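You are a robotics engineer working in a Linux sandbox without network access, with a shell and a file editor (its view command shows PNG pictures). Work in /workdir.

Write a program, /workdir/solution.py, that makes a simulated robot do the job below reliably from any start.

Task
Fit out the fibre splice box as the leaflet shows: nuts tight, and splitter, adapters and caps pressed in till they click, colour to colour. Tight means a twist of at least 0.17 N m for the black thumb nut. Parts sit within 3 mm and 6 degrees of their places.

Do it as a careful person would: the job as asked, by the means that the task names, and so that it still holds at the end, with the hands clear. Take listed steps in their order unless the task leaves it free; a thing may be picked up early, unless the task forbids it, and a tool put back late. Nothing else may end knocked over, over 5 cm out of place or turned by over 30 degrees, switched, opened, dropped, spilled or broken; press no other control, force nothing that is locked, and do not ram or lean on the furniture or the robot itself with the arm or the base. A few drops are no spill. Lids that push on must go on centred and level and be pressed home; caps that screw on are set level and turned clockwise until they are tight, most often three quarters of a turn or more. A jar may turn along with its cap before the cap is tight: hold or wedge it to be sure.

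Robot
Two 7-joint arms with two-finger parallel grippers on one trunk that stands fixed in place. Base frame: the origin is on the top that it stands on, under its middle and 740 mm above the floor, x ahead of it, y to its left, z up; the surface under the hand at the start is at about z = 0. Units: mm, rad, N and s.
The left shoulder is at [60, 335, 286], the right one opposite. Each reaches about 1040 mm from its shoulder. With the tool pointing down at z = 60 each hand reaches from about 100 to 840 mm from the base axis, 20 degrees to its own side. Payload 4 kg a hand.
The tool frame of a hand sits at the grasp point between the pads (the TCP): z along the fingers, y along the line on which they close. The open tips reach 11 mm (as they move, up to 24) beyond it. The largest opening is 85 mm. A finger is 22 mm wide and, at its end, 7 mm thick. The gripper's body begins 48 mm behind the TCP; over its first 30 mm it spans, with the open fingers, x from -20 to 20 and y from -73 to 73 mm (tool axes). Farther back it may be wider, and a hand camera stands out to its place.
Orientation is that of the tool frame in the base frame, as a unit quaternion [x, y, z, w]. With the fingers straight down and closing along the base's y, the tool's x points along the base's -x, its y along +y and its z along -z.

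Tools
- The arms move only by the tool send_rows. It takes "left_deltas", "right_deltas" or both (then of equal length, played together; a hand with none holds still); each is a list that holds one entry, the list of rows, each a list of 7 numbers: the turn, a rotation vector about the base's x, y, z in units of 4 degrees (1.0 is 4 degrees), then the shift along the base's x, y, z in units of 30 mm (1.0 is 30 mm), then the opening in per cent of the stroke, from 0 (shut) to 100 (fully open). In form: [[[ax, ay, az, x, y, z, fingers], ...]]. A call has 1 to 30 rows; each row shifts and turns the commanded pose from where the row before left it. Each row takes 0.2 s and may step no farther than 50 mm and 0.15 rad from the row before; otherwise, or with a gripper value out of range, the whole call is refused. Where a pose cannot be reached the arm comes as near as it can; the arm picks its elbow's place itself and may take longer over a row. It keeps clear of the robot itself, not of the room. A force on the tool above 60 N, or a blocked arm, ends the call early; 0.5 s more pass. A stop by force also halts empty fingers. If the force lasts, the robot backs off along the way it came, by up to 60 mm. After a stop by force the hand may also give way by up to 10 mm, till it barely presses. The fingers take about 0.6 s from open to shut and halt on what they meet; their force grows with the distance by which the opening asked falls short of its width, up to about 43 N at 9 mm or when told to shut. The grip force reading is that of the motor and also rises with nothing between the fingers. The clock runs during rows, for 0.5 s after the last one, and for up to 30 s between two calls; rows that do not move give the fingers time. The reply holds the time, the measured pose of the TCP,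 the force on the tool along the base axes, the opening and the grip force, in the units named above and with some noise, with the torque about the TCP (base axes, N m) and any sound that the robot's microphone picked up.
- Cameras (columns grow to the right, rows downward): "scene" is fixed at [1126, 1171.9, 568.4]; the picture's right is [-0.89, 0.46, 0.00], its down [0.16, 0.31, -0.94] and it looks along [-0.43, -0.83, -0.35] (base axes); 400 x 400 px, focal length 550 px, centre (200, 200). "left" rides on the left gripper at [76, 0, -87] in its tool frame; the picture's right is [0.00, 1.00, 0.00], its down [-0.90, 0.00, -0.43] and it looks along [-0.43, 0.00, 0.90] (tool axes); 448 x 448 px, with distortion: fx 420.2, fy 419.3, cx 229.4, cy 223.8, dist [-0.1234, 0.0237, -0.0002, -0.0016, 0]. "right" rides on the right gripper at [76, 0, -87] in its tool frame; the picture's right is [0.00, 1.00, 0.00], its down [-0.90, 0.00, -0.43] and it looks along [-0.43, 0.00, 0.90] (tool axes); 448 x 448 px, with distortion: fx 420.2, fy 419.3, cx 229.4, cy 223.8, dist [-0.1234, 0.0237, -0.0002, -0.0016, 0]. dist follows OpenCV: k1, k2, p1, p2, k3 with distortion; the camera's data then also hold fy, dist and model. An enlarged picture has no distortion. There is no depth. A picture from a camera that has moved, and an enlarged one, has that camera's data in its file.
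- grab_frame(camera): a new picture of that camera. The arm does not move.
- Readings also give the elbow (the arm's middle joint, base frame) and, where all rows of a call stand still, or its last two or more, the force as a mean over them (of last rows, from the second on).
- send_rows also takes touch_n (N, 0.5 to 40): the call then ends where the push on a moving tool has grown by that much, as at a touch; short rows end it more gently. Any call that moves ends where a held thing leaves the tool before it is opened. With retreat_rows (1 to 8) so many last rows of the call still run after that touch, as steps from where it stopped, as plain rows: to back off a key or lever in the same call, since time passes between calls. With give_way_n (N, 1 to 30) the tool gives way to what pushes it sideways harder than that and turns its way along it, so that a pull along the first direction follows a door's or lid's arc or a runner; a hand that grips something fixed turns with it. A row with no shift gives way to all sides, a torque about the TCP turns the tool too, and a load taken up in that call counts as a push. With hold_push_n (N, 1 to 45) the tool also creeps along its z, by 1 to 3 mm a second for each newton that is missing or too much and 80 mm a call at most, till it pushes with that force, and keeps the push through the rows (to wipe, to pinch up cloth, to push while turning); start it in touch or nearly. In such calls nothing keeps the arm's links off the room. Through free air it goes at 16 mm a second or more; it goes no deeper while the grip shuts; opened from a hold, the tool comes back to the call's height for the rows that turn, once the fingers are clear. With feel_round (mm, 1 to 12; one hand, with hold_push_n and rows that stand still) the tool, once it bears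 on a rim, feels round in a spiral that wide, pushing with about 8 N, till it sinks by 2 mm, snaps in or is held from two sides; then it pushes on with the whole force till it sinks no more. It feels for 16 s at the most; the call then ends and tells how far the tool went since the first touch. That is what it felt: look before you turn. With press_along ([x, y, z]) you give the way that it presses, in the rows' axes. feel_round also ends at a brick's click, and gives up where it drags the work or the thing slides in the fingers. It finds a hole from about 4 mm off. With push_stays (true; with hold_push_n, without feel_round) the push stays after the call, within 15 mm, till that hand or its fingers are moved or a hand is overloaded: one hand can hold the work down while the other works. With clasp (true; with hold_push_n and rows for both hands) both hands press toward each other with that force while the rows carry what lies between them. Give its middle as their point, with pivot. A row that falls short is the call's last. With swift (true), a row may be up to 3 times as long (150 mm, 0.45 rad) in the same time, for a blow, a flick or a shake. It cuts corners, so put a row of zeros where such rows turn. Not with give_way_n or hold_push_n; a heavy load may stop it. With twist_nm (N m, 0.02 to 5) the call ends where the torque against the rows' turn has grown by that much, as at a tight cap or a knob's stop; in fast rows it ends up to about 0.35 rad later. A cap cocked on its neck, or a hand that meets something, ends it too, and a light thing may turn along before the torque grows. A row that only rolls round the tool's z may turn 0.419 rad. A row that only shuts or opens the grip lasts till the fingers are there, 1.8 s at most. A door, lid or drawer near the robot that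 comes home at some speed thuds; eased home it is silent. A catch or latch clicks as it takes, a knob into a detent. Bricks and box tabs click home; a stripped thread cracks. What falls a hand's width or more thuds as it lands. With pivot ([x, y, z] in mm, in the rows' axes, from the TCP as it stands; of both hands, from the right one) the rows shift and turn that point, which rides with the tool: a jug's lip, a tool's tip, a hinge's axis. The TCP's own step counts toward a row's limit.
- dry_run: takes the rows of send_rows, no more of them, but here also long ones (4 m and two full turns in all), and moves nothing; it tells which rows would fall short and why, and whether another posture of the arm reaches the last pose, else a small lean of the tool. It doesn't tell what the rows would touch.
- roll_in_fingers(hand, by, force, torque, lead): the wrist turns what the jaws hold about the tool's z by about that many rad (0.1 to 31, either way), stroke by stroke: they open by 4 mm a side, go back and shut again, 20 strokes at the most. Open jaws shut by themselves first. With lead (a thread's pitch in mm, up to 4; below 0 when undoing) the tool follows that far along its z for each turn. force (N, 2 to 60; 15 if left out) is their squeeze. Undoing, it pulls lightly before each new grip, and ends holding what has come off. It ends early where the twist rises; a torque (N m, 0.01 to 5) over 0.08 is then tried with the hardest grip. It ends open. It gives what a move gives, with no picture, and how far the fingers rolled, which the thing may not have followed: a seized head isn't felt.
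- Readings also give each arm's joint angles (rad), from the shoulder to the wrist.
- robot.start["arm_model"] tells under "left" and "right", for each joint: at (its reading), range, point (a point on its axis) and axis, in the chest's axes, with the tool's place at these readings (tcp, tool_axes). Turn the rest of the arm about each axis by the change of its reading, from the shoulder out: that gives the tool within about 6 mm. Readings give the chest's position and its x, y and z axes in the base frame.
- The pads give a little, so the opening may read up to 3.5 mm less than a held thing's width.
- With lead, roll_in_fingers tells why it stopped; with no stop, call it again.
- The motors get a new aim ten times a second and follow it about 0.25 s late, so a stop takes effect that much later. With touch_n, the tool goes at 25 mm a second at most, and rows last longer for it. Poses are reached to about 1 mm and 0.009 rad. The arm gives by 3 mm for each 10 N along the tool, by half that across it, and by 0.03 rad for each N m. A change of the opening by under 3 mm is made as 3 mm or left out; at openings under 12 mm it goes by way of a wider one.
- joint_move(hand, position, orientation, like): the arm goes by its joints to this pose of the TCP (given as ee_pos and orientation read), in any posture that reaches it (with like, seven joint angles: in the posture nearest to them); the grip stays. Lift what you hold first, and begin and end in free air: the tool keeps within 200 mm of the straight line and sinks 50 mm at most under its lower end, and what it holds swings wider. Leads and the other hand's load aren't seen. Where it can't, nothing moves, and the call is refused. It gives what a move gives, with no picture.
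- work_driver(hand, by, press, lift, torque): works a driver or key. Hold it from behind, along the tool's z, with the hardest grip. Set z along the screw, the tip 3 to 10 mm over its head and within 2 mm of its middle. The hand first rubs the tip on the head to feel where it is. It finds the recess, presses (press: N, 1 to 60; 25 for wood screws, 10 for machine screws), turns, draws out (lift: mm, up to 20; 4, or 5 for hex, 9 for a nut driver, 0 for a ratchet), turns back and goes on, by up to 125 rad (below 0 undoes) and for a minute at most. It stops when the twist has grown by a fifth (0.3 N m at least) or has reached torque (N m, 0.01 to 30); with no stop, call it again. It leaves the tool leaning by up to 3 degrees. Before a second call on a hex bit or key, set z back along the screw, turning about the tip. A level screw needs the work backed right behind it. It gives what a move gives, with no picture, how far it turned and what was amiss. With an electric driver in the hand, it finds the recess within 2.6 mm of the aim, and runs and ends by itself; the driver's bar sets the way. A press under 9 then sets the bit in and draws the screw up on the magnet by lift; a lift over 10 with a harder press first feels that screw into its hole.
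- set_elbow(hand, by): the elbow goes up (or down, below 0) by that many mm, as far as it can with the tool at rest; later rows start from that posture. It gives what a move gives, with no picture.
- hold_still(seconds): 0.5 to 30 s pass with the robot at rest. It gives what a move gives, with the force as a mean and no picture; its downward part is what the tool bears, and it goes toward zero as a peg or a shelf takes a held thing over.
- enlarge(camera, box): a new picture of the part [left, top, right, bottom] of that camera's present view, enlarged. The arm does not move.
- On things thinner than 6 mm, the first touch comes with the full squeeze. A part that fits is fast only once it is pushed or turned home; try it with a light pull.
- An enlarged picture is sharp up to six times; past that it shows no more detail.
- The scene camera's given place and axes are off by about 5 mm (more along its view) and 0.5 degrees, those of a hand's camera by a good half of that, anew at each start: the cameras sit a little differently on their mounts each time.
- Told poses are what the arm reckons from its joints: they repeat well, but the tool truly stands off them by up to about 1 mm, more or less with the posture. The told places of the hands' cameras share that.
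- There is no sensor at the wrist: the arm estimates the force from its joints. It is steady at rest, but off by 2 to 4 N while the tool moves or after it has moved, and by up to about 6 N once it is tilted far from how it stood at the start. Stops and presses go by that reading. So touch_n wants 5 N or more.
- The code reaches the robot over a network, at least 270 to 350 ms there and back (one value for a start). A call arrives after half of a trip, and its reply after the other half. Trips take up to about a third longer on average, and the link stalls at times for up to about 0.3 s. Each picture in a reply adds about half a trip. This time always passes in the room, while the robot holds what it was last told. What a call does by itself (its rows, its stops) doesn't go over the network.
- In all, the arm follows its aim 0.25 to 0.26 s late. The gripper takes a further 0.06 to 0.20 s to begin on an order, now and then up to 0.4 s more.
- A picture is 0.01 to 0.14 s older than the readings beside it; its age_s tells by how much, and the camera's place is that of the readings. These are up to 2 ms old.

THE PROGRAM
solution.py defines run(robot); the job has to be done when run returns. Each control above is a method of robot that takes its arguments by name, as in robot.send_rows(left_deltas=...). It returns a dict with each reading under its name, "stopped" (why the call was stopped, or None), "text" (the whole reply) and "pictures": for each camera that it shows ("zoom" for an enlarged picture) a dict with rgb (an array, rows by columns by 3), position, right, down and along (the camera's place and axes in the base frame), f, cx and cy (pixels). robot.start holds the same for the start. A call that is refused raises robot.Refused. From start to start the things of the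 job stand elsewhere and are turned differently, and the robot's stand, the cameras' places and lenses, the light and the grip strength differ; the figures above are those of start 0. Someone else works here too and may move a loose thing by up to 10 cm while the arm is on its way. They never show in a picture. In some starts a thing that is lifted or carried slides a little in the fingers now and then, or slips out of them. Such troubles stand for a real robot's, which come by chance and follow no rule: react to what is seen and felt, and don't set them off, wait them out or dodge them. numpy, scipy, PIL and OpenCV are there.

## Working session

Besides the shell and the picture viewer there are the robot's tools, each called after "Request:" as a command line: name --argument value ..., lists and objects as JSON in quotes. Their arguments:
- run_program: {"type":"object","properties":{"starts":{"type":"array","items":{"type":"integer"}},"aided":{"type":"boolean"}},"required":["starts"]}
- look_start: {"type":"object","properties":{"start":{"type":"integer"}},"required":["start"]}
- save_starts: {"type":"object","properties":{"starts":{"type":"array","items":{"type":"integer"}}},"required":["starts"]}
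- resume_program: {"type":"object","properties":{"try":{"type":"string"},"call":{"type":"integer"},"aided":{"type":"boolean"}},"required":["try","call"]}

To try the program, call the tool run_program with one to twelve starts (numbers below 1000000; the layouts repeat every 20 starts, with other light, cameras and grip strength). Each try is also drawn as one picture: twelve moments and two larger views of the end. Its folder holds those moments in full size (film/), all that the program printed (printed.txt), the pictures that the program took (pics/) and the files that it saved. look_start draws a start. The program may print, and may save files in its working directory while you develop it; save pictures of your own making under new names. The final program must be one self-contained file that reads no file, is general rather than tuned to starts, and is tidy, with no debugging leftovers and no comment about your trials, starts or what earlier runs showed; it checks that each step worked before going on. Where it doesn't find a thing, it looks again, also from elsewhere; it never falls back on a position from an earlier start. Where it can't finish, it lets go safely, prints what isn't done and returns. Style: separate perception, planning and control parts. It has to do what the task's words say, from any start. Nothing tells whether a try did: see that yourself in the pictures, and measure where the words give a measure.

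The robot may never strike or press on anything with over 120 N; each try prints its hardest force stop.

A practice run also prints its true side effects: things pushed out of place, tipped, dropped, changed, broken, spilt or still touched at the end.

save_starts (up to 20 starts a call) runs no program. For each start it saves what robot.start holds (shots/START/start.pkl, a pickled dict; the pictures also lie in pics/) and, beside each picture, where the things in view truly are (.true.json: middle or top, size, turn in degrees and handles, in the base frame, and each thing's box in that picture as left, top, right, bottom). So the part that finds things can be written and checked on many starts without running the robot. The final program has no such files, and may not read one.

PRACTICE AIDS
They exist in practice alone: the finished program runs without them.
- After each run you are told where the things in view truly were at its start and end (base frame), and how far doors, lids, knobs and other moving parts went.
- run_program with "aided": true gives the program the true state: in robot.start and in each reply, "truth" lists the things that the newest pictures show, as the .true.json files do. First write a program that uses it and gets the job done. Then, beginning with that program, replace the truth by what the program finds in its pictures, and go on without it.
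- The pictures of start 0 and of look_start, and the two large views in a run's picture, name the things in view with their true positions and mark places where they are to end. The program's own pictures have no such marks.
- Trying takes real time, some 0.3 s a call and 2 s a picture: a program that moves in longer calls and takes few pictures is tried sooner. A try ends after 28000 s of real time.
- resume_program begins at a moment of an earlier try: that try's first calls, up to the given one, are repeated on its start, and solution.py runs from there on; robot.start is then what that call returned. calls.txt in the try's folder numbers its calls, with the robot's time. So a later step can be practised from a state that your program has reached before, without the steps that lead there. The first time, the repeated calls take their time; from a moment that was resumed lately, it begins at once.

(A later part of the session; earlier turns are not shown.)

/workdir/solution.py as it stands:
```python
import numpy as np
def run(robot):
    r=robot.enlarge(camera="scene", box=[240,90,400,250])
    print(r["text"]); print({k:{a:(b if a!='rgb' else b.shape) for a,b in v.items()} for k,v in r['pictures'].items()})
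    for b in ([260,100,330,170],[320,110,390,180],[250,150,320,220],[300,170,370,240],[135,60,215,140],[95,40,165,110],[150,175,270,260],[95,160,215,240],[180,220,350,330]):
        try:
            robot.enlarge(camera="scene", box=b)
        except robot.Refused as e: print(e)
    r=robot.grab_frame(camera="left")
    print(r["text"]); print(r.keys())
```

View /workdir/pics/z.png

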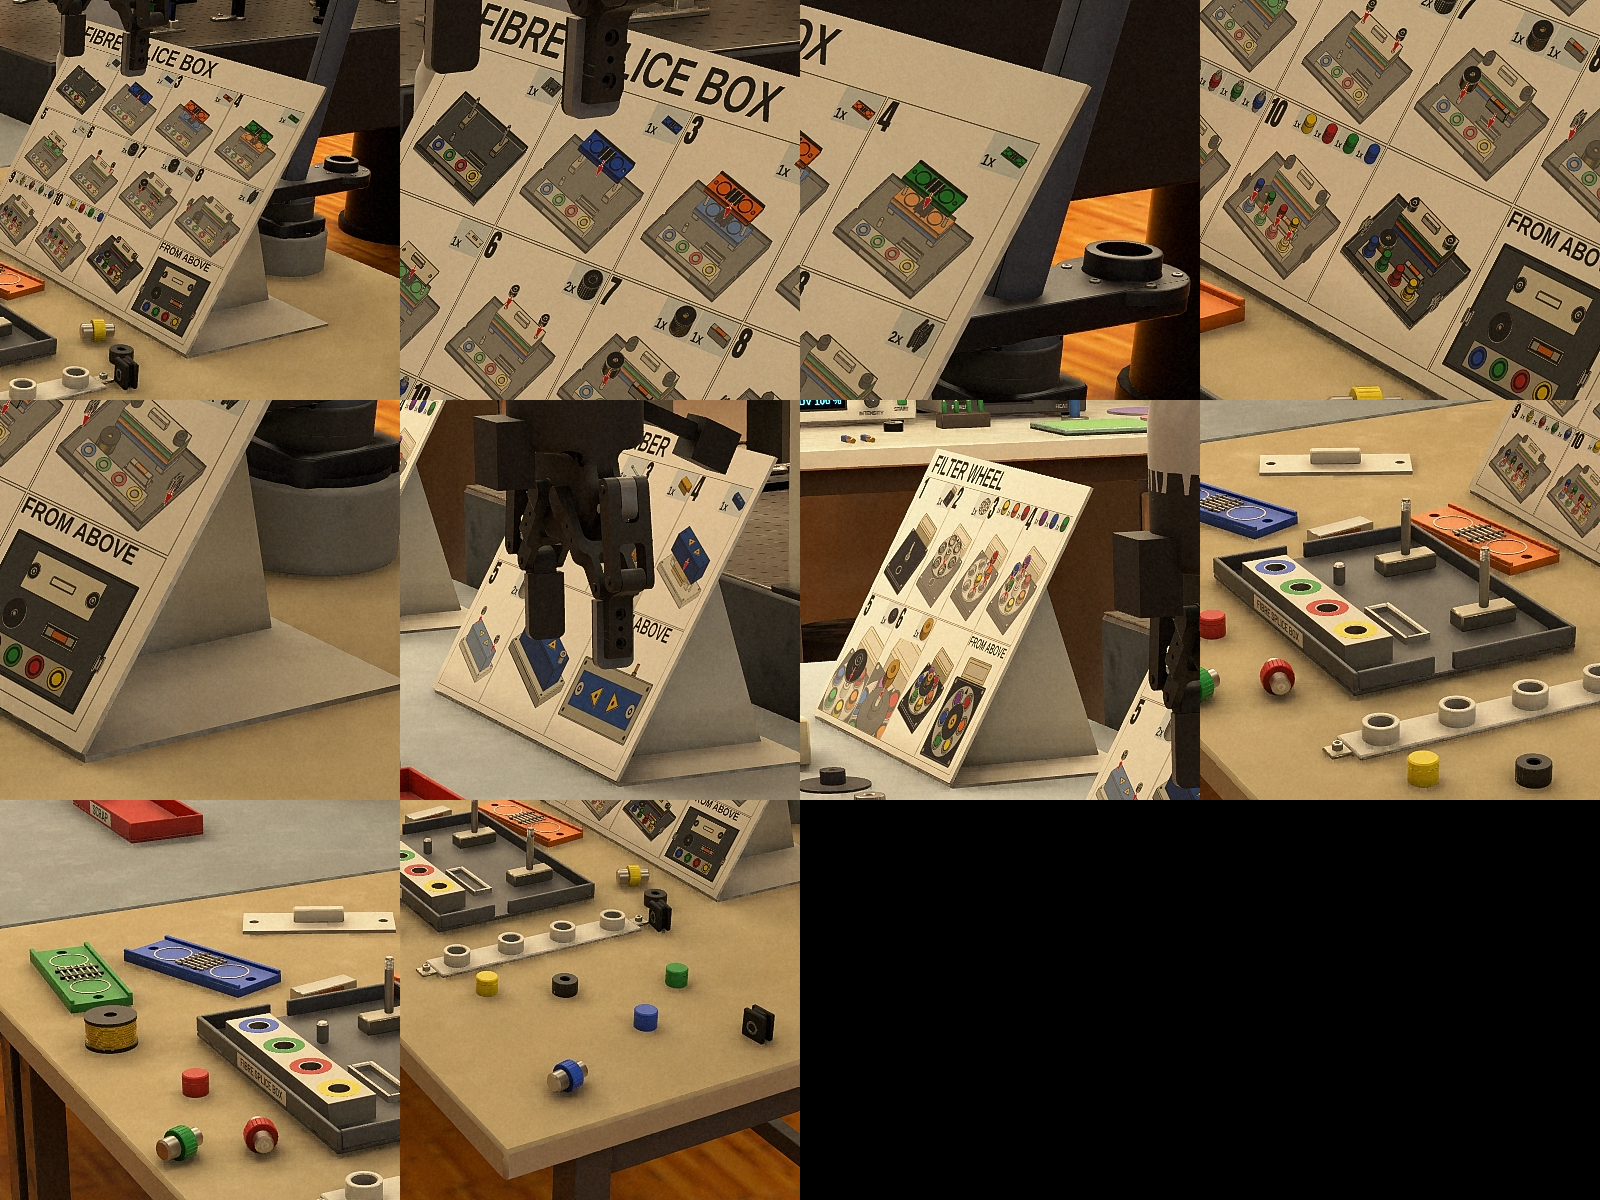

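View /workdir/runs/003_start0/film.png

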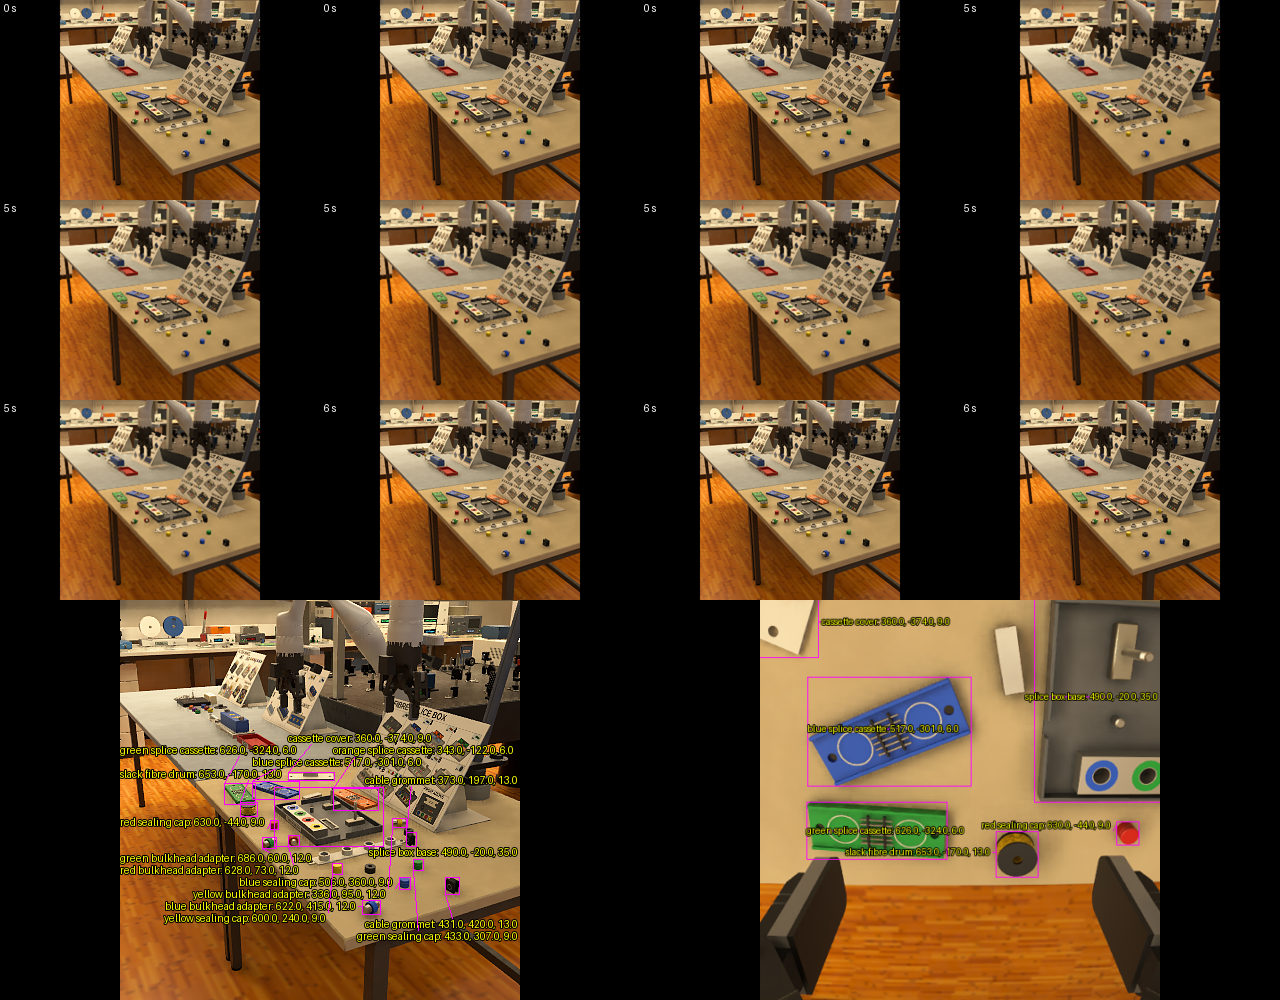

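```bash
mkdir -p /workdir/dev; cd /workdir; cat > dev/mini.py <<'E'
import numpy as np, math, time
from scipy.spatial.transform import Rotation as Rot
DOWN=np.array([[-1,0,0],[0,1,0],[0,0,-1.]])
def Rz(a): return Rot.from_euler('z',a,degrees=True).as_matrix()
def Ry(a): return Rot.from_euler('y',a,degrees=True).as_matrix()
def Rx(a): return Rot.from_euler('x',a,degrees=True).as_matrix()
class B:
    def __init__(s,robot):
        s.r=robot; s.last=dict(robot.start); s.g={h:min(100,s.last[h+'_finger_gap']/85*100) for h in('left','right')}
    def pose(s,h): return np.array(s.last[h+'_ee_pos'],float),Rot.from_quat(s.last[h+'_orientation']).as_matrix()
    def upd(s,r):
        s.last.update(r); return r
    def go(s,h,p=None,R=None,g=None,step=40,astep=0.14,n=None,**kw):
        p0,R0=s.pose(h)
        p=p0 if p is None else np.array(p,float); R=R0 if R is None else R
        if g is not None: s.g[h]=g
        rv=Rot.from_matrix(R@R0.T).as_rotvec(); d=p-p0
        n=n or max(1,math.ceil(np.linalg.norm(d)/step),math.ceil(np.linalg.norm(rv)/astep))
        row=list(np.degrees(rv)/4/n)+list(d/30/n)+[s.g[h]]
        while n>0:
            k=min(n,30); n-=k
            r=s.upd(s.r.send_rows(**{h+'_deltas':[[row]*k]},**kw))
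            if r['stopped']: print('STOP',r['stopped']); break
        p1,R1=s.pose(h)
        print(h,'->',np.round(p,1),'err',np.round(p1-p,1),np.round(np.degrees(Rot.from_matrix(R1@R.T).as_rotvec()),1),'F',r[h+'_wrist_force'],'gap',r[h+'_finger_gap'],'q',r[h+'_joint angles'],list(r['pictures']))
        return r
E
cat dev/mini.py > solution.py; cat >> solution.py <<'E'
def run(robot):
    b=B(robot)
    r=b.go('right',[450,-350,300])
    print(r['text']); print([k for k in r])
    print(robot.dry_run(left_deltas=[[[0,0,90/4,0,0,0,100]]])['text'])
    print(robot.dry_run(left_deltas=[[[0,0,-90/4,0,0,0,100]]])['text'])
    b.go('left',[500,100,330],Rz(90)@DOWN)
    b.go('left',[480,0,280],Rz(179)@DOWN)
    b.go('left',[480,0,260],Ry(35)@Rz(180)@DOWN)
    for i in range(3):
        for j in range(3):
            robot.enlarge(camera='left',box=[20+130*j,20+110*i,20+130*j+150,20+110*i+150])
E
```

```text
(no output)
```

Request:
run_program --starts '[0]'

```text
start 0: the program ran to its end; ended at 16 s after 15 calls; force stops 0; side effects: none; picture: runs/004_start0/film.png
truly, at the start (base frame, mm): splice box base middle [490.0, -20.0, 35.0], turned 90.0 degrees; cable grommet middle [373.0, 197.0, 13.0], turned 169.0 degrees; cable grommet middle [431.0, 420.0, 13.0], turned 7.0 degrees; slack fibre drum middle [653.0, -170.0, 13.0], turned -154.0 degrees; blue splice cassette middle [517.0, -301.0, 6.0], turned 111.0 degrees; orange splice cassette middle [343.0, -122.0, 6.0], turned 99.0 degrees; green splice cassette middle [626.0, -324.0, 6.0], turned 85.0 degrees; cassette cover middle [360.0, -374.0, 9.0], turned -25.0 degrees; blue bulkhead adapter middle [622.0, 415.0, 12.0], turned 14.0 degrees; blue sealing cap middle [506.0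, 360.0, 9.0], turned -39.0 degrees; green bulkhead adapter middle [686.0, 60.0, 12.0], turned 21.0 degrees; green sealing cap middle [433.0, 307.0, 9.0], turned -123.0 degrees; red bulkhead adapter middle [628.0, 73.0, 12.0], turned -105.0 degrees; red sealing cap middle [630.0, -44.0, 9.0], turned -126.0 degrees; yellow bulkhead adapter middle [336.0, 95.0, 12.0], turned -22.0 degrees; yellow sealing cap middle [600.0, 240.0, 9.0], turned 81.0 degrees
truly, at the end (base frame, mm): splice box base middle [490.0, -20.0, 35.0], turned 90.0 degrees; cable grommet middle [373.0, 197.0, 13.0], turned 169.0 degrees; cable grommet middle [431.0, 420.0, 13.0], turned 7.0 degrees; slack fibre drum middle [653.0, -170.0, 13.0], turned -154.0 degrees; blue splice cassette middle [517.0, -301.0, 6.0], turned 111.0 degrees; orange splice cassette middle [343.0, -122.0, 6.0], turned 99.0 degrees; green splice cassette middle [626.0, -324.0, 6.0], turned 85.0 degrees; cassette cover middle [360.0, -374.0, 9.0], turned -25.0 degrees; blue bulkhead adapter middle [622.0, 415.0, 12.0], turned 14.0 degrees; blue sealing cap middle [506.0, 360.0, 9.0], turned -39.0 degrees; green bulkhead adapter middle [686.0, 60.0, 12.0], turned 21.0 degrees; green sealing cap middle [433.0, 307.0, 9.0], turned -123.0 degrees; red bulkhead adapter middle [628.0, 73.0, 12.0], turned -105.0 degrees; red sealing cap middle [630.0, -44.0, 9.0], turned -126.0 degrees; yellow bulkhead adapter middle [336.0, 95.0, 12.0], turned -22.0 degrees; yellow sealing cap middle [600.0, 240.0, 9.0], turned 81.0 degrees
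right -> [ 450. -350.  300.] err [-0.3  0.3  0.4] [0.2 0.  0. ] F [0.9, -1.1, -1.4] gap 85.2 q [-0.894, 0.463, -1.246, 1.618, 0.443, 1.382, 2.737] []
clock: 1.5
left_ee_pos: [417.7, 191.4, 328.1]
left_orientation: [0.001, 1.0, -0.001, 0.0]
left_wrist_force: [-0.1, -0.1, -0.1]
left_torque: [0.01, -0.03, -0.02]
left_finger_gap: 85.2
left_grip_force: 0.0
left_joint angles: [-0.054, 0.218, -0.527, 1.576, 0.11, 1.377, 2.66]
left_elbow: [147.9, 341.1, 697.0]
right_ee_pos: [449.7, -349.7, 300.4]
right_orientation: [0.0, 1.0, 0.002, 0.001]
right_wrist_force: [0.9, -1.1, -1.4]
right_torque: [0.16, 0.14, -0.11]
right_finger_gap: 85.2
right_grip_force: 0.0
right_joint angles: [-0.894, 0.463, -1.246, 1.618, 0.443, 1.382, 2.737]
right_elbow: [167.1, -478.0, 665.0]
right joints allow a turn about the tool's z of: [6.283, -1.047]
chest position: [-0.0, -0.2, 285.8]
chest axes: [[1.0, 0.0, 0.0], [0.0, 1.0, 0.0], [0.0, 0.0, 1.0]]
['stopped', 'text', 'clock', 'left_ee_pos', 'left_orientation', 'left_wrist_force', 'left_torque', 'left_finger_gap', 'left_grip_force', 'left_joint angles', 'left_elbow', 'right_ee_pos', 'right_orientation', 'right_wrist_force', 'right_torque', 'right_finger_gap', 'right_grip_force', 'right_joint angles', 'right_elbow', "right joints allow a turn about the tool's z of", 'chest position', 'chest axes', 'pictures']
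every row is in reach
left hand would fall short: row 1 (row 1: joint 6, 7 at its end (1 is at the shoulder); short by 1.0 mm and 0.14 rad; another posture of the arm reaches the last pose)
left -> [500. 100. 330.] err [ 0.1 -0.5  0.1] [-0.2  0.2  0. ] F [0.8, 0.3, 0.2] gap 85.2 q [0.339, 0.466, -0.241, 1.19, 0.103, 1.497, 1.009] []
left -> [480.   0. 280.] err [0.1 1.1 0.3] [0.2 0.2 0.3] F [1.7, -1.3, 0.6] gap 85.2 q [0.703, 0.564, 0.075, 1.173, -0.04, 1.412, -0.62] []
left -> [480.   0. 260.] err [-1.  -0.1  1.3] [-0.2 -3.8 -0.4] F [0.2, 0.0, 0.5] gap 85.2 q [0.419, 1.025, -0.428, 0.531, 0.01, 2.054, -0.719] []
```

```bash
cd /workdir; cat > dev/mont.py <<'E'
import sys,glob
from PIL import Image, ImageDraw
import os
def mont(fs,cols,out,scale=1.0):
    ims=[Image.open(f).convert('RGB') for f in fs]
    w=int(max(i.width for i in ims)*scale); h=int(max(i.height for i in ims)*scale)
    W=Image.new('RGB',(w*cols,h*((len(ims)+cols-1)//cols)))
    for k,(f,i) in enumerate(zip(fs,ims)):
        if scale!=1: i=i.resize((int(i.width*scale),int(i.height*scale)),Image.LANCZOS)
        ImageDraw.Draw(i).text((2,2),os.path.basename(f)[:-4],fill=(255,0,255))
        W.paste(i,(w*(k%cols),h*(k//cols)))
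    W.save(out)
if __name__=='__main__':
    cols=int(sys.argv[1]); scale=float(sys.argv[2]); mont(sys.argv[3:],cols,'/workdir/pics/z.png',scale)
E
python3 dev/mont.py 3 1 runs/004_start0/pics/*zoom.png
```

```text
(no output)
```

View /workdir/pics/z.png

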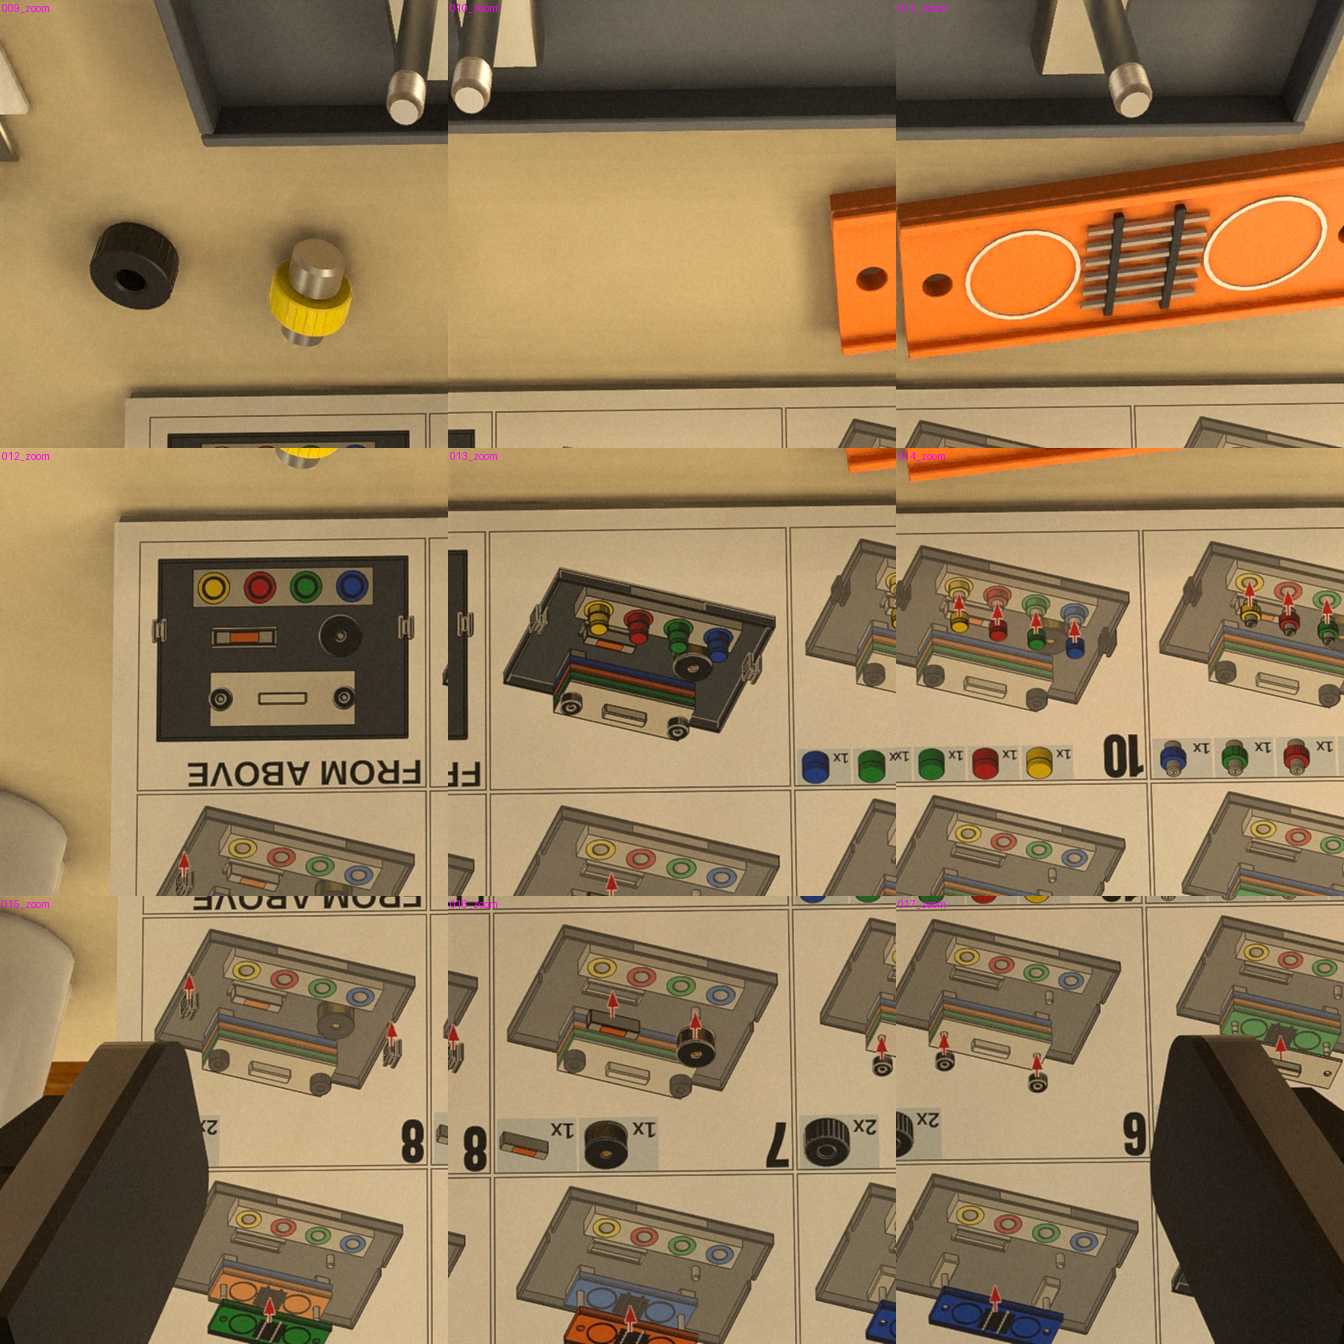

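```bash
cd /workdir; python3 - <<'E'
import json,pickle,numpy as np
for i in range(20):
    t=json.load(open(f'shots/{i}/pics/000_scene.true.json'))['things']
    s=pickle.load(open(f'shots/{i}/start.pkl','rb'))
    print(i,len(t),'; '.join(f"{''.join(w[:2] for w in o['name'].split())} {o['centre'][0]:.0f},{o['centre'][1]:.0f},{o['yaw']:.0f}"+(f" T{o['tilt']}" if (o['tilt']!=0)!=('adapter' in o['name']) else '')+('' if o['foot_top_z'][0]==0 else ' z%g'%o['foot_top_z'][0]) for o in t))
    print('    ',s['chest position'],s['left_ee_pos'],s['right_ee_pos'],s['pictures']['scene']['position'],s['pictures']['scene']['f'],s['pictures']['left']['f'],s['pictures']['right']['f'], s['arm_model']['left']['point'][0])
print(set(o['name'] for i in range(20) for c in ('scene','left','right') for o in json.load(open(f'shots/{i}/pics/000_{c}.true.json'))['things']))
print(set((o['name'],tuple(o['size'])) for i in range(20) for c in ('scene',) for o in json.load(open(f'shots/{i}/pics/000_{c}.true.json'))['things']))
E
python3 dev/mont.py 5 0.8 $(for i in $(seq 0 19); do echo shots/$i/pics/000_left.png; done)
```

```text
0 16 spboba 490,-20,90; cagr 373,197,169; cagr 431,420,7; slfidr 653,-170,-154; blspca 517,-301,111; orspca 343,-122,99; grspca 626,-324,85; caco 360,-374,-25; blbuad 622,415,14; blseca 506,360,-39; grbuad 686,60,21; grseca 433,307,-123; rebuad 628,73,-105; reseca 630,-44,-126; yebuad 336,95,-22; yeseca 600,240,81
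     [-0.0, -0.2, 285.8] [417.7, 191.4, 328.2] [495.0, -224.8, 273.2] [1126.  1171.9  568.4] 549.5 420.2 420.2 [60.0, 330.0, -128.3]
1 16 spboba 441,-70,3; cagr 519,246,15; cagr 428,87,9; slfidr 622,-82,45; blspca 539,-317,95; orspca 446,-309,-89; grspca 630,-304,85; caco 257,-344,76; blbuad 254,324,-30; blseca 699,-25,-83; grbuad 411,351,103; grseca 375,258,123; rebuad 494,407,104; reseca 345,135,-103; yebuad 622,123,-118; yeseca 576,244,-112
     [-0.1, -0.1, 285.8] [489.8, 235.7, 261.2] [429.5, -164.9, 287.3] [ 967.2 1178.9  613.9] 549.5 420.2 420.2 [60.0, 330.0, -128.3]
2 16 spboba 403,-78,45; cagr 563,141,-137; cagr 487,174,-153; slfidr 440,-276,100; blspca 265,-302,43; orspca 180,-244,46; grspca 339,-368,48; caco 13,-138,47; blbuad 334,68,-33; blseca 611,-81,153; grbuad 580,-127,179; grseca 290,13,161; rebuad 215,-28,-157; reseca 423,154,100; yebuad 498,-187,160; yeseca 645,280,-65
     [0.1, -0.1, 285.9] [447.4, 108.0, 301.4] [475.6, -265.1, 272.8] [1571.   447.1  630.1] 549.5 420.2 420.2 [60.0, 330.0, -128.3]
3 16 spboba 490,-20,90; cagr 541,412,7; cagr 663,221,124; slfidr 379,-262,-7; blspca 558,-269,88; orspca 476,-302,85; grspca 638,-229,93; caco 258,-343,-122; blbuad 400,243,-128; blseca 343,317,104; grbuad 650,315,-42; grseca 497,260,-139; rebuad 659,26,3; reseca 462,399,120; yebuad 359,-29,-44; yeseca 521,146,-90
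     [-0.1, -0.1, 285.7] [419.0, 187.5, 286.8] [444.5, -116.3, 249.5] [1179.3  793.2  358.1] 427.2 420.2 420.2 [60.0, 330.0, -128.3]
4 16 spboba 512,-18,91; cagr 600,281,-8; cagr 426,354,-17; slfidr 329,-23,55; blspca 543,-273,83; orspca 438,-270,100; grspca 636,-265,93; caco 256,-309,-177; blbuad 689,321,116; blseca 666,424,162; grbuad 453,298,110; grseca 424,418,7; rebuad 531,345,-160; reseca 450,232,102; yebuad 591,349,-2; yeseca 531,151,66
     [-0.0, 0.1, 285.8] [381.8, 256.3, 303.4] [443.1, -121.9, 301.8] [1092.1  880.6  378.1] 446.8 420.2 420.2 [60.0, 330.0, -128.3]
5 16 spboba 505,59,90; cagr 362,415,57; cagr 461,385,-9; slfidr 650,128,-98; blspca 548,-209,86; orspca 428,-162,88; grspca 643,-210,76; caco 352,-74,-91; blbuad 329,215,-55; blseca 385,371,35; grbuad 435,519,-134; grseca 436,468,-138; rebuad 260,282,61; reseca 672,277,-19; yebuad 553,310,-162 z-4; yeseca 643,0,64
     [0.0, -0.0, 285.6] [507.3, 382.4, 343.5] [439.8, -134.6, 281.6] [1056.7  832.5  342.4] 362.4 420.2 420.2 [60.0, 330.0, -128.3]
6 16 spboba 440,-16,75; cagr 672,121,-94; cagr 682,337,-41; slfidr 618,-72,154; blspca 556,-276,89; orspca 462,-297,-89; grspca 652,-309,76; caco 261,-332,-74; blbuad 655,217,166; blseca 514,320,162; grbuad 646,71,-79; grseca 381,306,-117; rebuad 307,322,58; reseca 429,395,-108; yebuad 645,418,-58; yeseca 341,213,162
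     [-0.0, -0.1, 285.9] [392.8, 238.7, 340.9] [537.0, -85.3, 270.6] [1070.9  868.1  401.4] 422.0 420.2 420.2 [60.0, 330.0, -128.3]
7 16 spboba 469,-21,85; cagr 333,76,-155; cagr 642,361,-119; slfidr 636,3,-109; blspca 547,-275,90; orspca 470,-280,93; grspca 645,-306,-77; caco 385,-354,91; blbuad 322,-49,94; blseca 677,145,13; grbuad 247,227,-92; grseca 632,235,-107; rebuad 409,285,-48; reseca 326,247,-42; yebuad 507,215,48 z-4; yeseca 419,373,-107
     [0.0, -0.1, 285.6] [432.3, 156.6, 270.9] [457.2, -294.1, 342.5] [908.8 718.5 552.6] 412.4 420.2 420.2 [60.0, 330.0, -128.3]
8 16 spboba 469,-39,88; cagr 666,56,-140; cagr 408,235,-157; slfidr 620,-43,55; blspca 538,-281,85; orspca 459,-275,90; grspca 636,-269,-89; caco 235,-307,-141; blbuad 473,140,-22; blseca 600,52,78; grbuad 314,294,-168; grseca 405,122,-80; rebuad 323,79,9; reseca 575,227,164; yebuad 568,318,-167; yeseca 412,356,134
     [0.0, 0.0, 285.9] [475.7, 262.2, 329.9] [490.0, -234.8, 260.6] [ 936.  1154.7  596.9] 549.5 420.2 420.2 [60.0, 330.0, -128.3]
9 16 spboba 410,42,-95; cagr 643,358,125; cagr 501,305,-145; slfidr 557,-92,-6; blspca 541,-222,-98; orspca 447,-232,99; grspca 632,-233,91; caco 353,-251,-82; blbuad 528,462,80; blseca 540,376,-66; grbuad 567,44,143; grseca 350,364,100; rebuad 336,258,20; reseca 674,208,28; yebuad 403,342,-149; yeseca 394,424,103
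     [0.0, -0.1, 285.7] [447.8, 308.6, 344.2] [374.7, -34.1, 327.9] [897.6 928.6 345.1] 462.0 420.2 420.2 [60.0, 330.0, -128.3]
10 16 spboba 554,-3,83; cagr 370,231,89; cagr 198,236,-40; slfidr 376,-129,41; blspca 551,-251,91; orspca 408,-234,-17; grspca 626,-274,89; caco 414,-366,-157; blbuad 253,381,129; blseca 656,325,1; grbuad 583,254,155; grseca 336,118,124; rebuad 655,258,-110; reseca 603,343,-14; yebuad 582,406,142; yeseca 460,255,130
     [-0.0, 0.0, 285.9] [462.3, 285.6, 308.7] [451.9, -82.4, 286.8] [ 722.8 1210.4  648.9] 470.0 420.2 420.2 [60.0, 330.0, -128.3]
11 16 spboba 490,-70,90; cagr 522,180,22; cagr 434,373,62; slfidr 677,111,-88; blspca 560,-363,92; orspca 480,-309,88; grspca 641,-253,93; caco 350,-326,8; blbuad 568,233,25; blseca 336,195,68; grbuad 631,206,9; grseca 546,347,-107; rebuad 669,11,167; reseca 345,133,-20; yebuad 451,290,-74; yeseca 331,-112,60
     [0.2, -0.2, 285.9] [432.3, 154.5, 269.5] [456.8, -294.7, 336.5] [839.5 808.9 537.2] 406.6 420.2 420.2 [60.0, 330.0, -128.3]
12 16 spboba 484,-84,90; cagr 459,273,100; cagr 566,368,-43; slfidr 644,25,28; blspca 556,-355,92; orspca 434,-369,96; grspca 646,-302,88; caco 254,-292,-86; blbuad 568,277,-115; blseca 334,-148,-28; grbuad 293,246,-119; grseca 361,193,-157; rebuad 336,-3,32; reseca 657,191,30; yebuad 636,-48,-65; yeseca 597,165,36
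     [0.2, -0.1, 285.8] [420.2, 188.8, 324.3] [434.1, -151.7, 278.5] [865.4 806.4 373.9] 423.7 420.2 420.2 [60.0, 330.0, -128.3]
13 16 spboba 509,73,90; cagr 294,345,-63; cagr 612,365,162; slfidr 660,76,35; blspca 555,-201,85; orspca 460,-221,100; grspca 645,-212,89; caco 352,-150,83; blbuad 650,165,-46; blseca 292,421,-72; grbuad 588,429,59; grseca 466,380,173; rebuad 403,361,36; reseca 503,337,14; yebuad 370,3,160; yeseca 569,364,-68
     [-0.2, -0.1, 285.9] [367.1, 276.3, 348.9] [369.9, -70.3, 346.2] [1224.5  709.1  520.4] 374.4 420.2 420.2 [60.0, 330.0, -128.3]
14 16 spboba 489,-42,96; cagr 291,177,169; cagr 416,279,-140; slfidr 650,-6,-131; blspca 547,-275,90; orspca 426,-296,95; grspca 629,-317,85; caco 268,-322,3; blbuad 339,106,-45; blseca 516,371,-101; grbuad 650,127,29; grseca 324,312,20; rebuad 399,334,139; reseca 580,126,72; yebuad 311,-76,-101; yeseca 357,182,-121
     [0.1, 0.0, 285.8] [535.9, 363.8, 257.9] [450.5, -91.0, 289.9] [ 1198.6 -1064.8   382.4] 547.4 420.2 420.2 [60.0, 330.0, -128.3]
15 16 spboba 480,12,88; cagr 559,466,69; cagr 304,184,-43; slfidr 644,93,146; blspca 557,-254,94; orspca 447,-272,78; grspca 645,-233,81; caco 287,-269,-17; blbuad 325,-9,-171; blseca 352,163,-110; grbuad 559,295,-3; grseca 677,266,-175; rebuad 341,451,-174; reseca 376,333,52; yebuad 670,25,50; yeseca 494,332,41
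     [0.2, 0.0, 285.7] [437.4, 322.7, 315.6] [452.6, -78.3, 320.6] [891.3 897.7 460.1] 373.2 420.2 420.2 [60.0, 330.0, -128.3]
16 16 spboba 471,-32,91; cagr 597,253,-3; cagr 323,182,-116; slfidr 657,-103,7; blspca 546,-257,87; orspca 432,-271,73; grspca 625,-227,88; caco 284,-345,105; blbuad 610,85,-65; blseca 613,-23,45; grbuad 345,195,96; grseca 403,252,171; rebuad 320,59,23; reseca 421,351,125; yebuad 596,414,-95; yeseca 326,107,79
     [-0.0, 0.0, 285.8] [432.9, 155.2, 277.5] [482.9, -249.9, 321.7] [1215.4  648.4  563.1] 431.5 420.2 420.2 [60.0, 330.0, -128.3]
17 16 spboba 490,-20,90; cagr 578,368,-30; cagr 273,229,159; slfidr 636,-92,-33; blspca 556,-273,87; orspca 454,-267,94; grspca 657,-314,85; caco 323,-361,-156; blbuad 393,283,-86; blseca 653,273,108; grbuad 637,-11,-1; grseca 474,230,142; rebuad 656,75,-163; reseca 352,110,85; yebuad 655,177,54; yeseca 643,30,89
     [0.2, -0.0, 286.1] [507.3, 296.3, 287.0] [444.1, -118.5, 330.2] [1102.1 1181.9  472.3] 549.5 420.2 420.2 [60.0, 330.0, -128.3]
18 16 spboba 477,-83,82; cagr 359,349,29; cagr 547,238,-37; slfidr 670,-200,-95; blspca 541,-331,92; orspca 441,-356,96; grspca 622,-348,91; caco 234,-343,-171; blbuad 326,94,-163; blseca 337,247,-75; grbuad 629,-56,23; grseca 593,271,-153; rebuad 318,-68,-24; reseca 330,171,131; yebuad 657,-126,-44; yeseca 614,182,-3
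     [0.1, -0.1, 285.7] [368.4, 75.9, 336.1] [506.8, -299.1, 286.0] [1008.1  726.9  353.1] 368.4 420.2 420.2 [60.0, 330.0, -128.3]
19 16 spboba 403,-78,45; cagr 780,17,149; cagr 766,189,-104; slfidr 457,-239,25; blspca 272,-301,41; orspca 172,-230,79; grspca 308,-393,56; caco 68,-128,-114; blbuad 279,7,-147; blseca 669,227,127; grbuad 733,73,110; grseca 603,-119,-103; rebuad 634,62,146; reseca 596,109,-132; yebuad 220,-53,-45; yeseca 344,86,12
     [0.0, -0.0, 285.9] [435.0, 148.7, 318.7] [472.1, -270.7, 281.3] [1196.7  507.7  399.8] 442.8 420.2 420.2 [60.0, 330.0, -128.3]
{'cable grommet', 'splice box base', 'yellow bulkhead adapter', 'green splice cassette', 'blue bulkhead adapter', 'red sealing cap', 'green sealing cap', 'slack fibre drum', 'blue sealing cap', 'red bulkhead adapter', 'yellow sealing cap', 'green bulkhead adapter', 'blue splice cassette', 'orange splice cassette', 'cassette cover'}
{('cable grommet', (15.0, 24.0, 26.0)), ('slack fibre drum', (45.0, 43.0, 26.0)), ('blue bulkhead adapter', (24.0, 24.0, 35.0)), ('blue splice cassette', (150.0, 56.0, 12.0)), ('cassette cover', (150.0, 56.0, 18.0)), ('green sealing cap', (22.0, 21.0, 17.0)), ('orange splice cassette', (150.0, 56.0, 12.0)), ('yellow bulkhead adapter', (24.0, 24.0, 35.0)), ('yellow sealing cap', (22.0, 21.0, 17.0)), ('red sealing cap', (22.0, 21.0, 17.0)), ('blue sealing cap', (22.0, 21.0, 17.0)), ('red bulkhead adapter', (24.0, 24.0, 35.0)), ('green bulkhead adapter', (24.0, 24.0, 35.0)), ('green splice cassette', (150.0, 56.0, 12.0)), ('splice box base', (260.0, 190.0, 69.0))}
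```

View /workdir/pics/z.png

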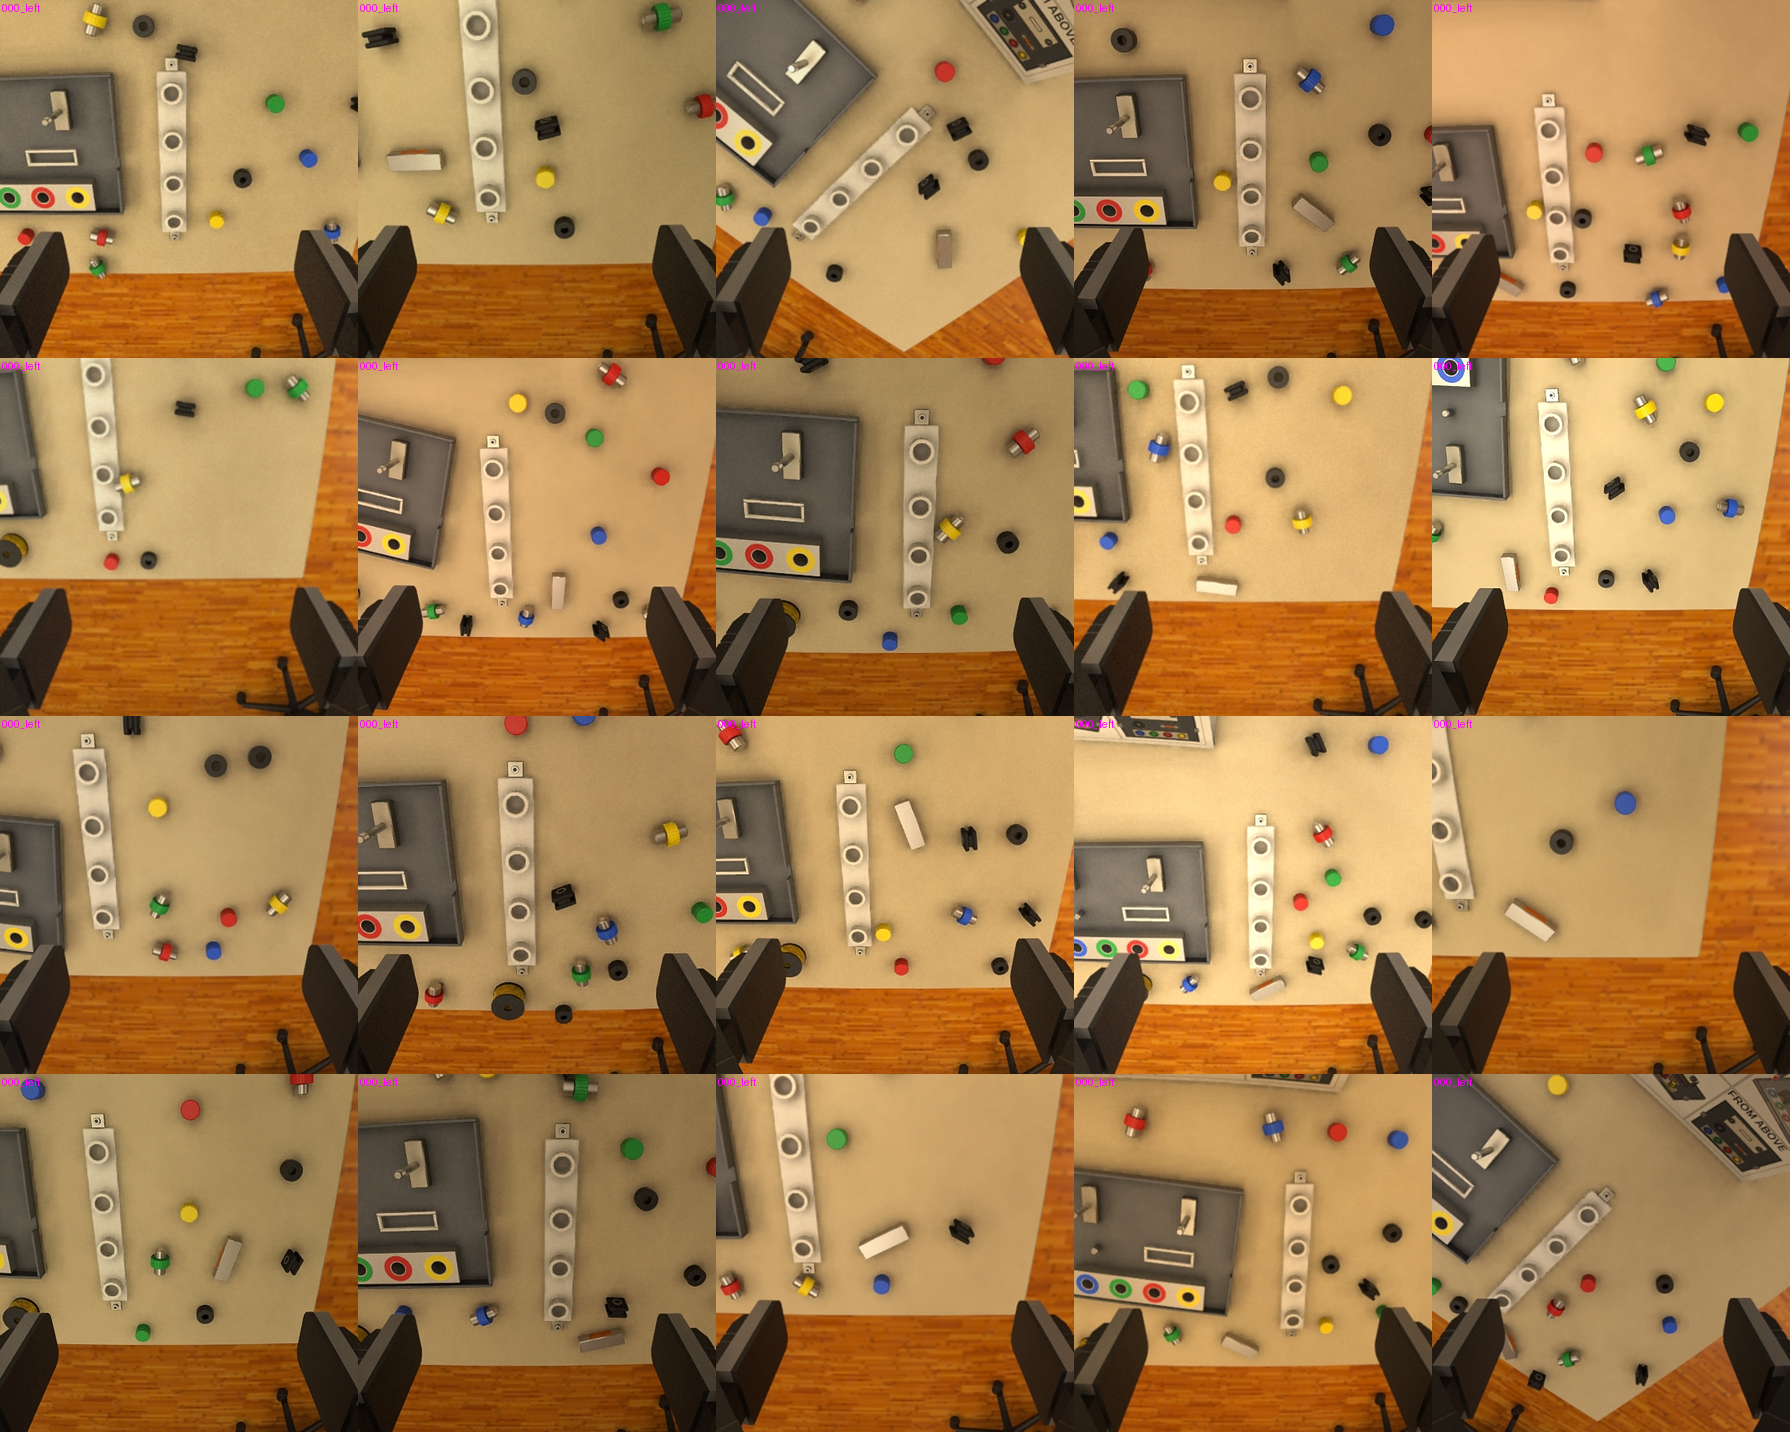

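```bash
cd /workdir; cat >> dev/mini.py <<'E'
CAMP=np.array([76,0,-87.]); CAMR=np.array([[0,1,0],[-0.9022,0,-0.4313],[-0.4313,0,0.9022]]).T
def view(b,h,target,dist,R,size,off=(0,-0.15),extra=()):
    d=CAMR@np.array([off[0],off[1],1.]); d/=np.linalg.norm(d)
    p=np.array(target,float)-R@(CAMP+d*dist)
    b.go(h,p,R); b.r.hold_still(seconds=0.5)
    return [zoom(b,h,target,size)]+[zoom(b,h,t,s) for t,s in extra]
def zoom(b,h,target,size):
    p,R=b.pose(h); c=CAMR.T@(R.T@(np.array(target)-p)-CAMP)
    x,y=c[:2]/c[2]; k=1-0.1234*(x*x+y*y)+0.0237*(x*x+y*y)**2
    u,v=229.4+420*x*k,223.8+420*y*k; s=min(447,max(74,420*size/c[2]))
    l=int(np.clip(u-s/2,0,448-s)); t=int(np.clip(v-s/2,0,448-s))
    return b.r.enlarge(camera=h,box=[l,t,l+int(s),t+int(s)])
E
cat dev/mini.py > solution.py; cat >> solution.py <<'E'
def run(robot):
    t0=time.time()
    b=B(robot)
    print(robot.start['truth'][:2] if isinstance(robot.start['truth'],list) else robot.start['truth'])
    b.go('right',[450,-350,300])
    for k in range(2): print(b.upd(robot.hold_still(seconds=0.5))['right_ee_pos'])
    for k in range(2): print(b.upd(robot.send_rows(right_deltas=[[[0,0,0,0,0,0,100]]]))['right_ee_pos'])
    L='left'
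    view(b,L,[336,95,12],200,DOWN,60)
    view(b,L,[373,197,12],170,DOWN,60,extra=[([346,150,6],50)])
    view(b,L,[506,360,12],160,DOWN,50,extra=[([533,280,6],50)])
    view(b,L,[431,420,12],160,Rz(70)@DOWN,60)
    view(b,L,[622,415,12],160,Rz(14)@DOWN,60)
    view(b,L,[628,73,12],170,Rz(-15)@DOWN,60)
    view(b,L,[628,73,12],170,Rz(75)@DOWN,60)
    view(b,L,[500,180,12],300,DOWN,300,extra=[([430,180,6],110)])
    b.go(L,[450,350,300],DOWN)
    L='right'
    view(b,L,[440,-175,12],170,Rz(90)@DOWN,90)
    view(b,L,[440,-175,12],170,DOWN,90)
    view(b,L,[653,-170,12],170,DOWN,80)
    view(b,L,[626,-324,6],200,DOWN,170)
    view(b,L,[626,-324,6],200,Rz(85)@DOWN,170)
    view(b,L,[360,-374,6],200,Rz(65)@DOWN,170)
E
```

```text
(no output)
```

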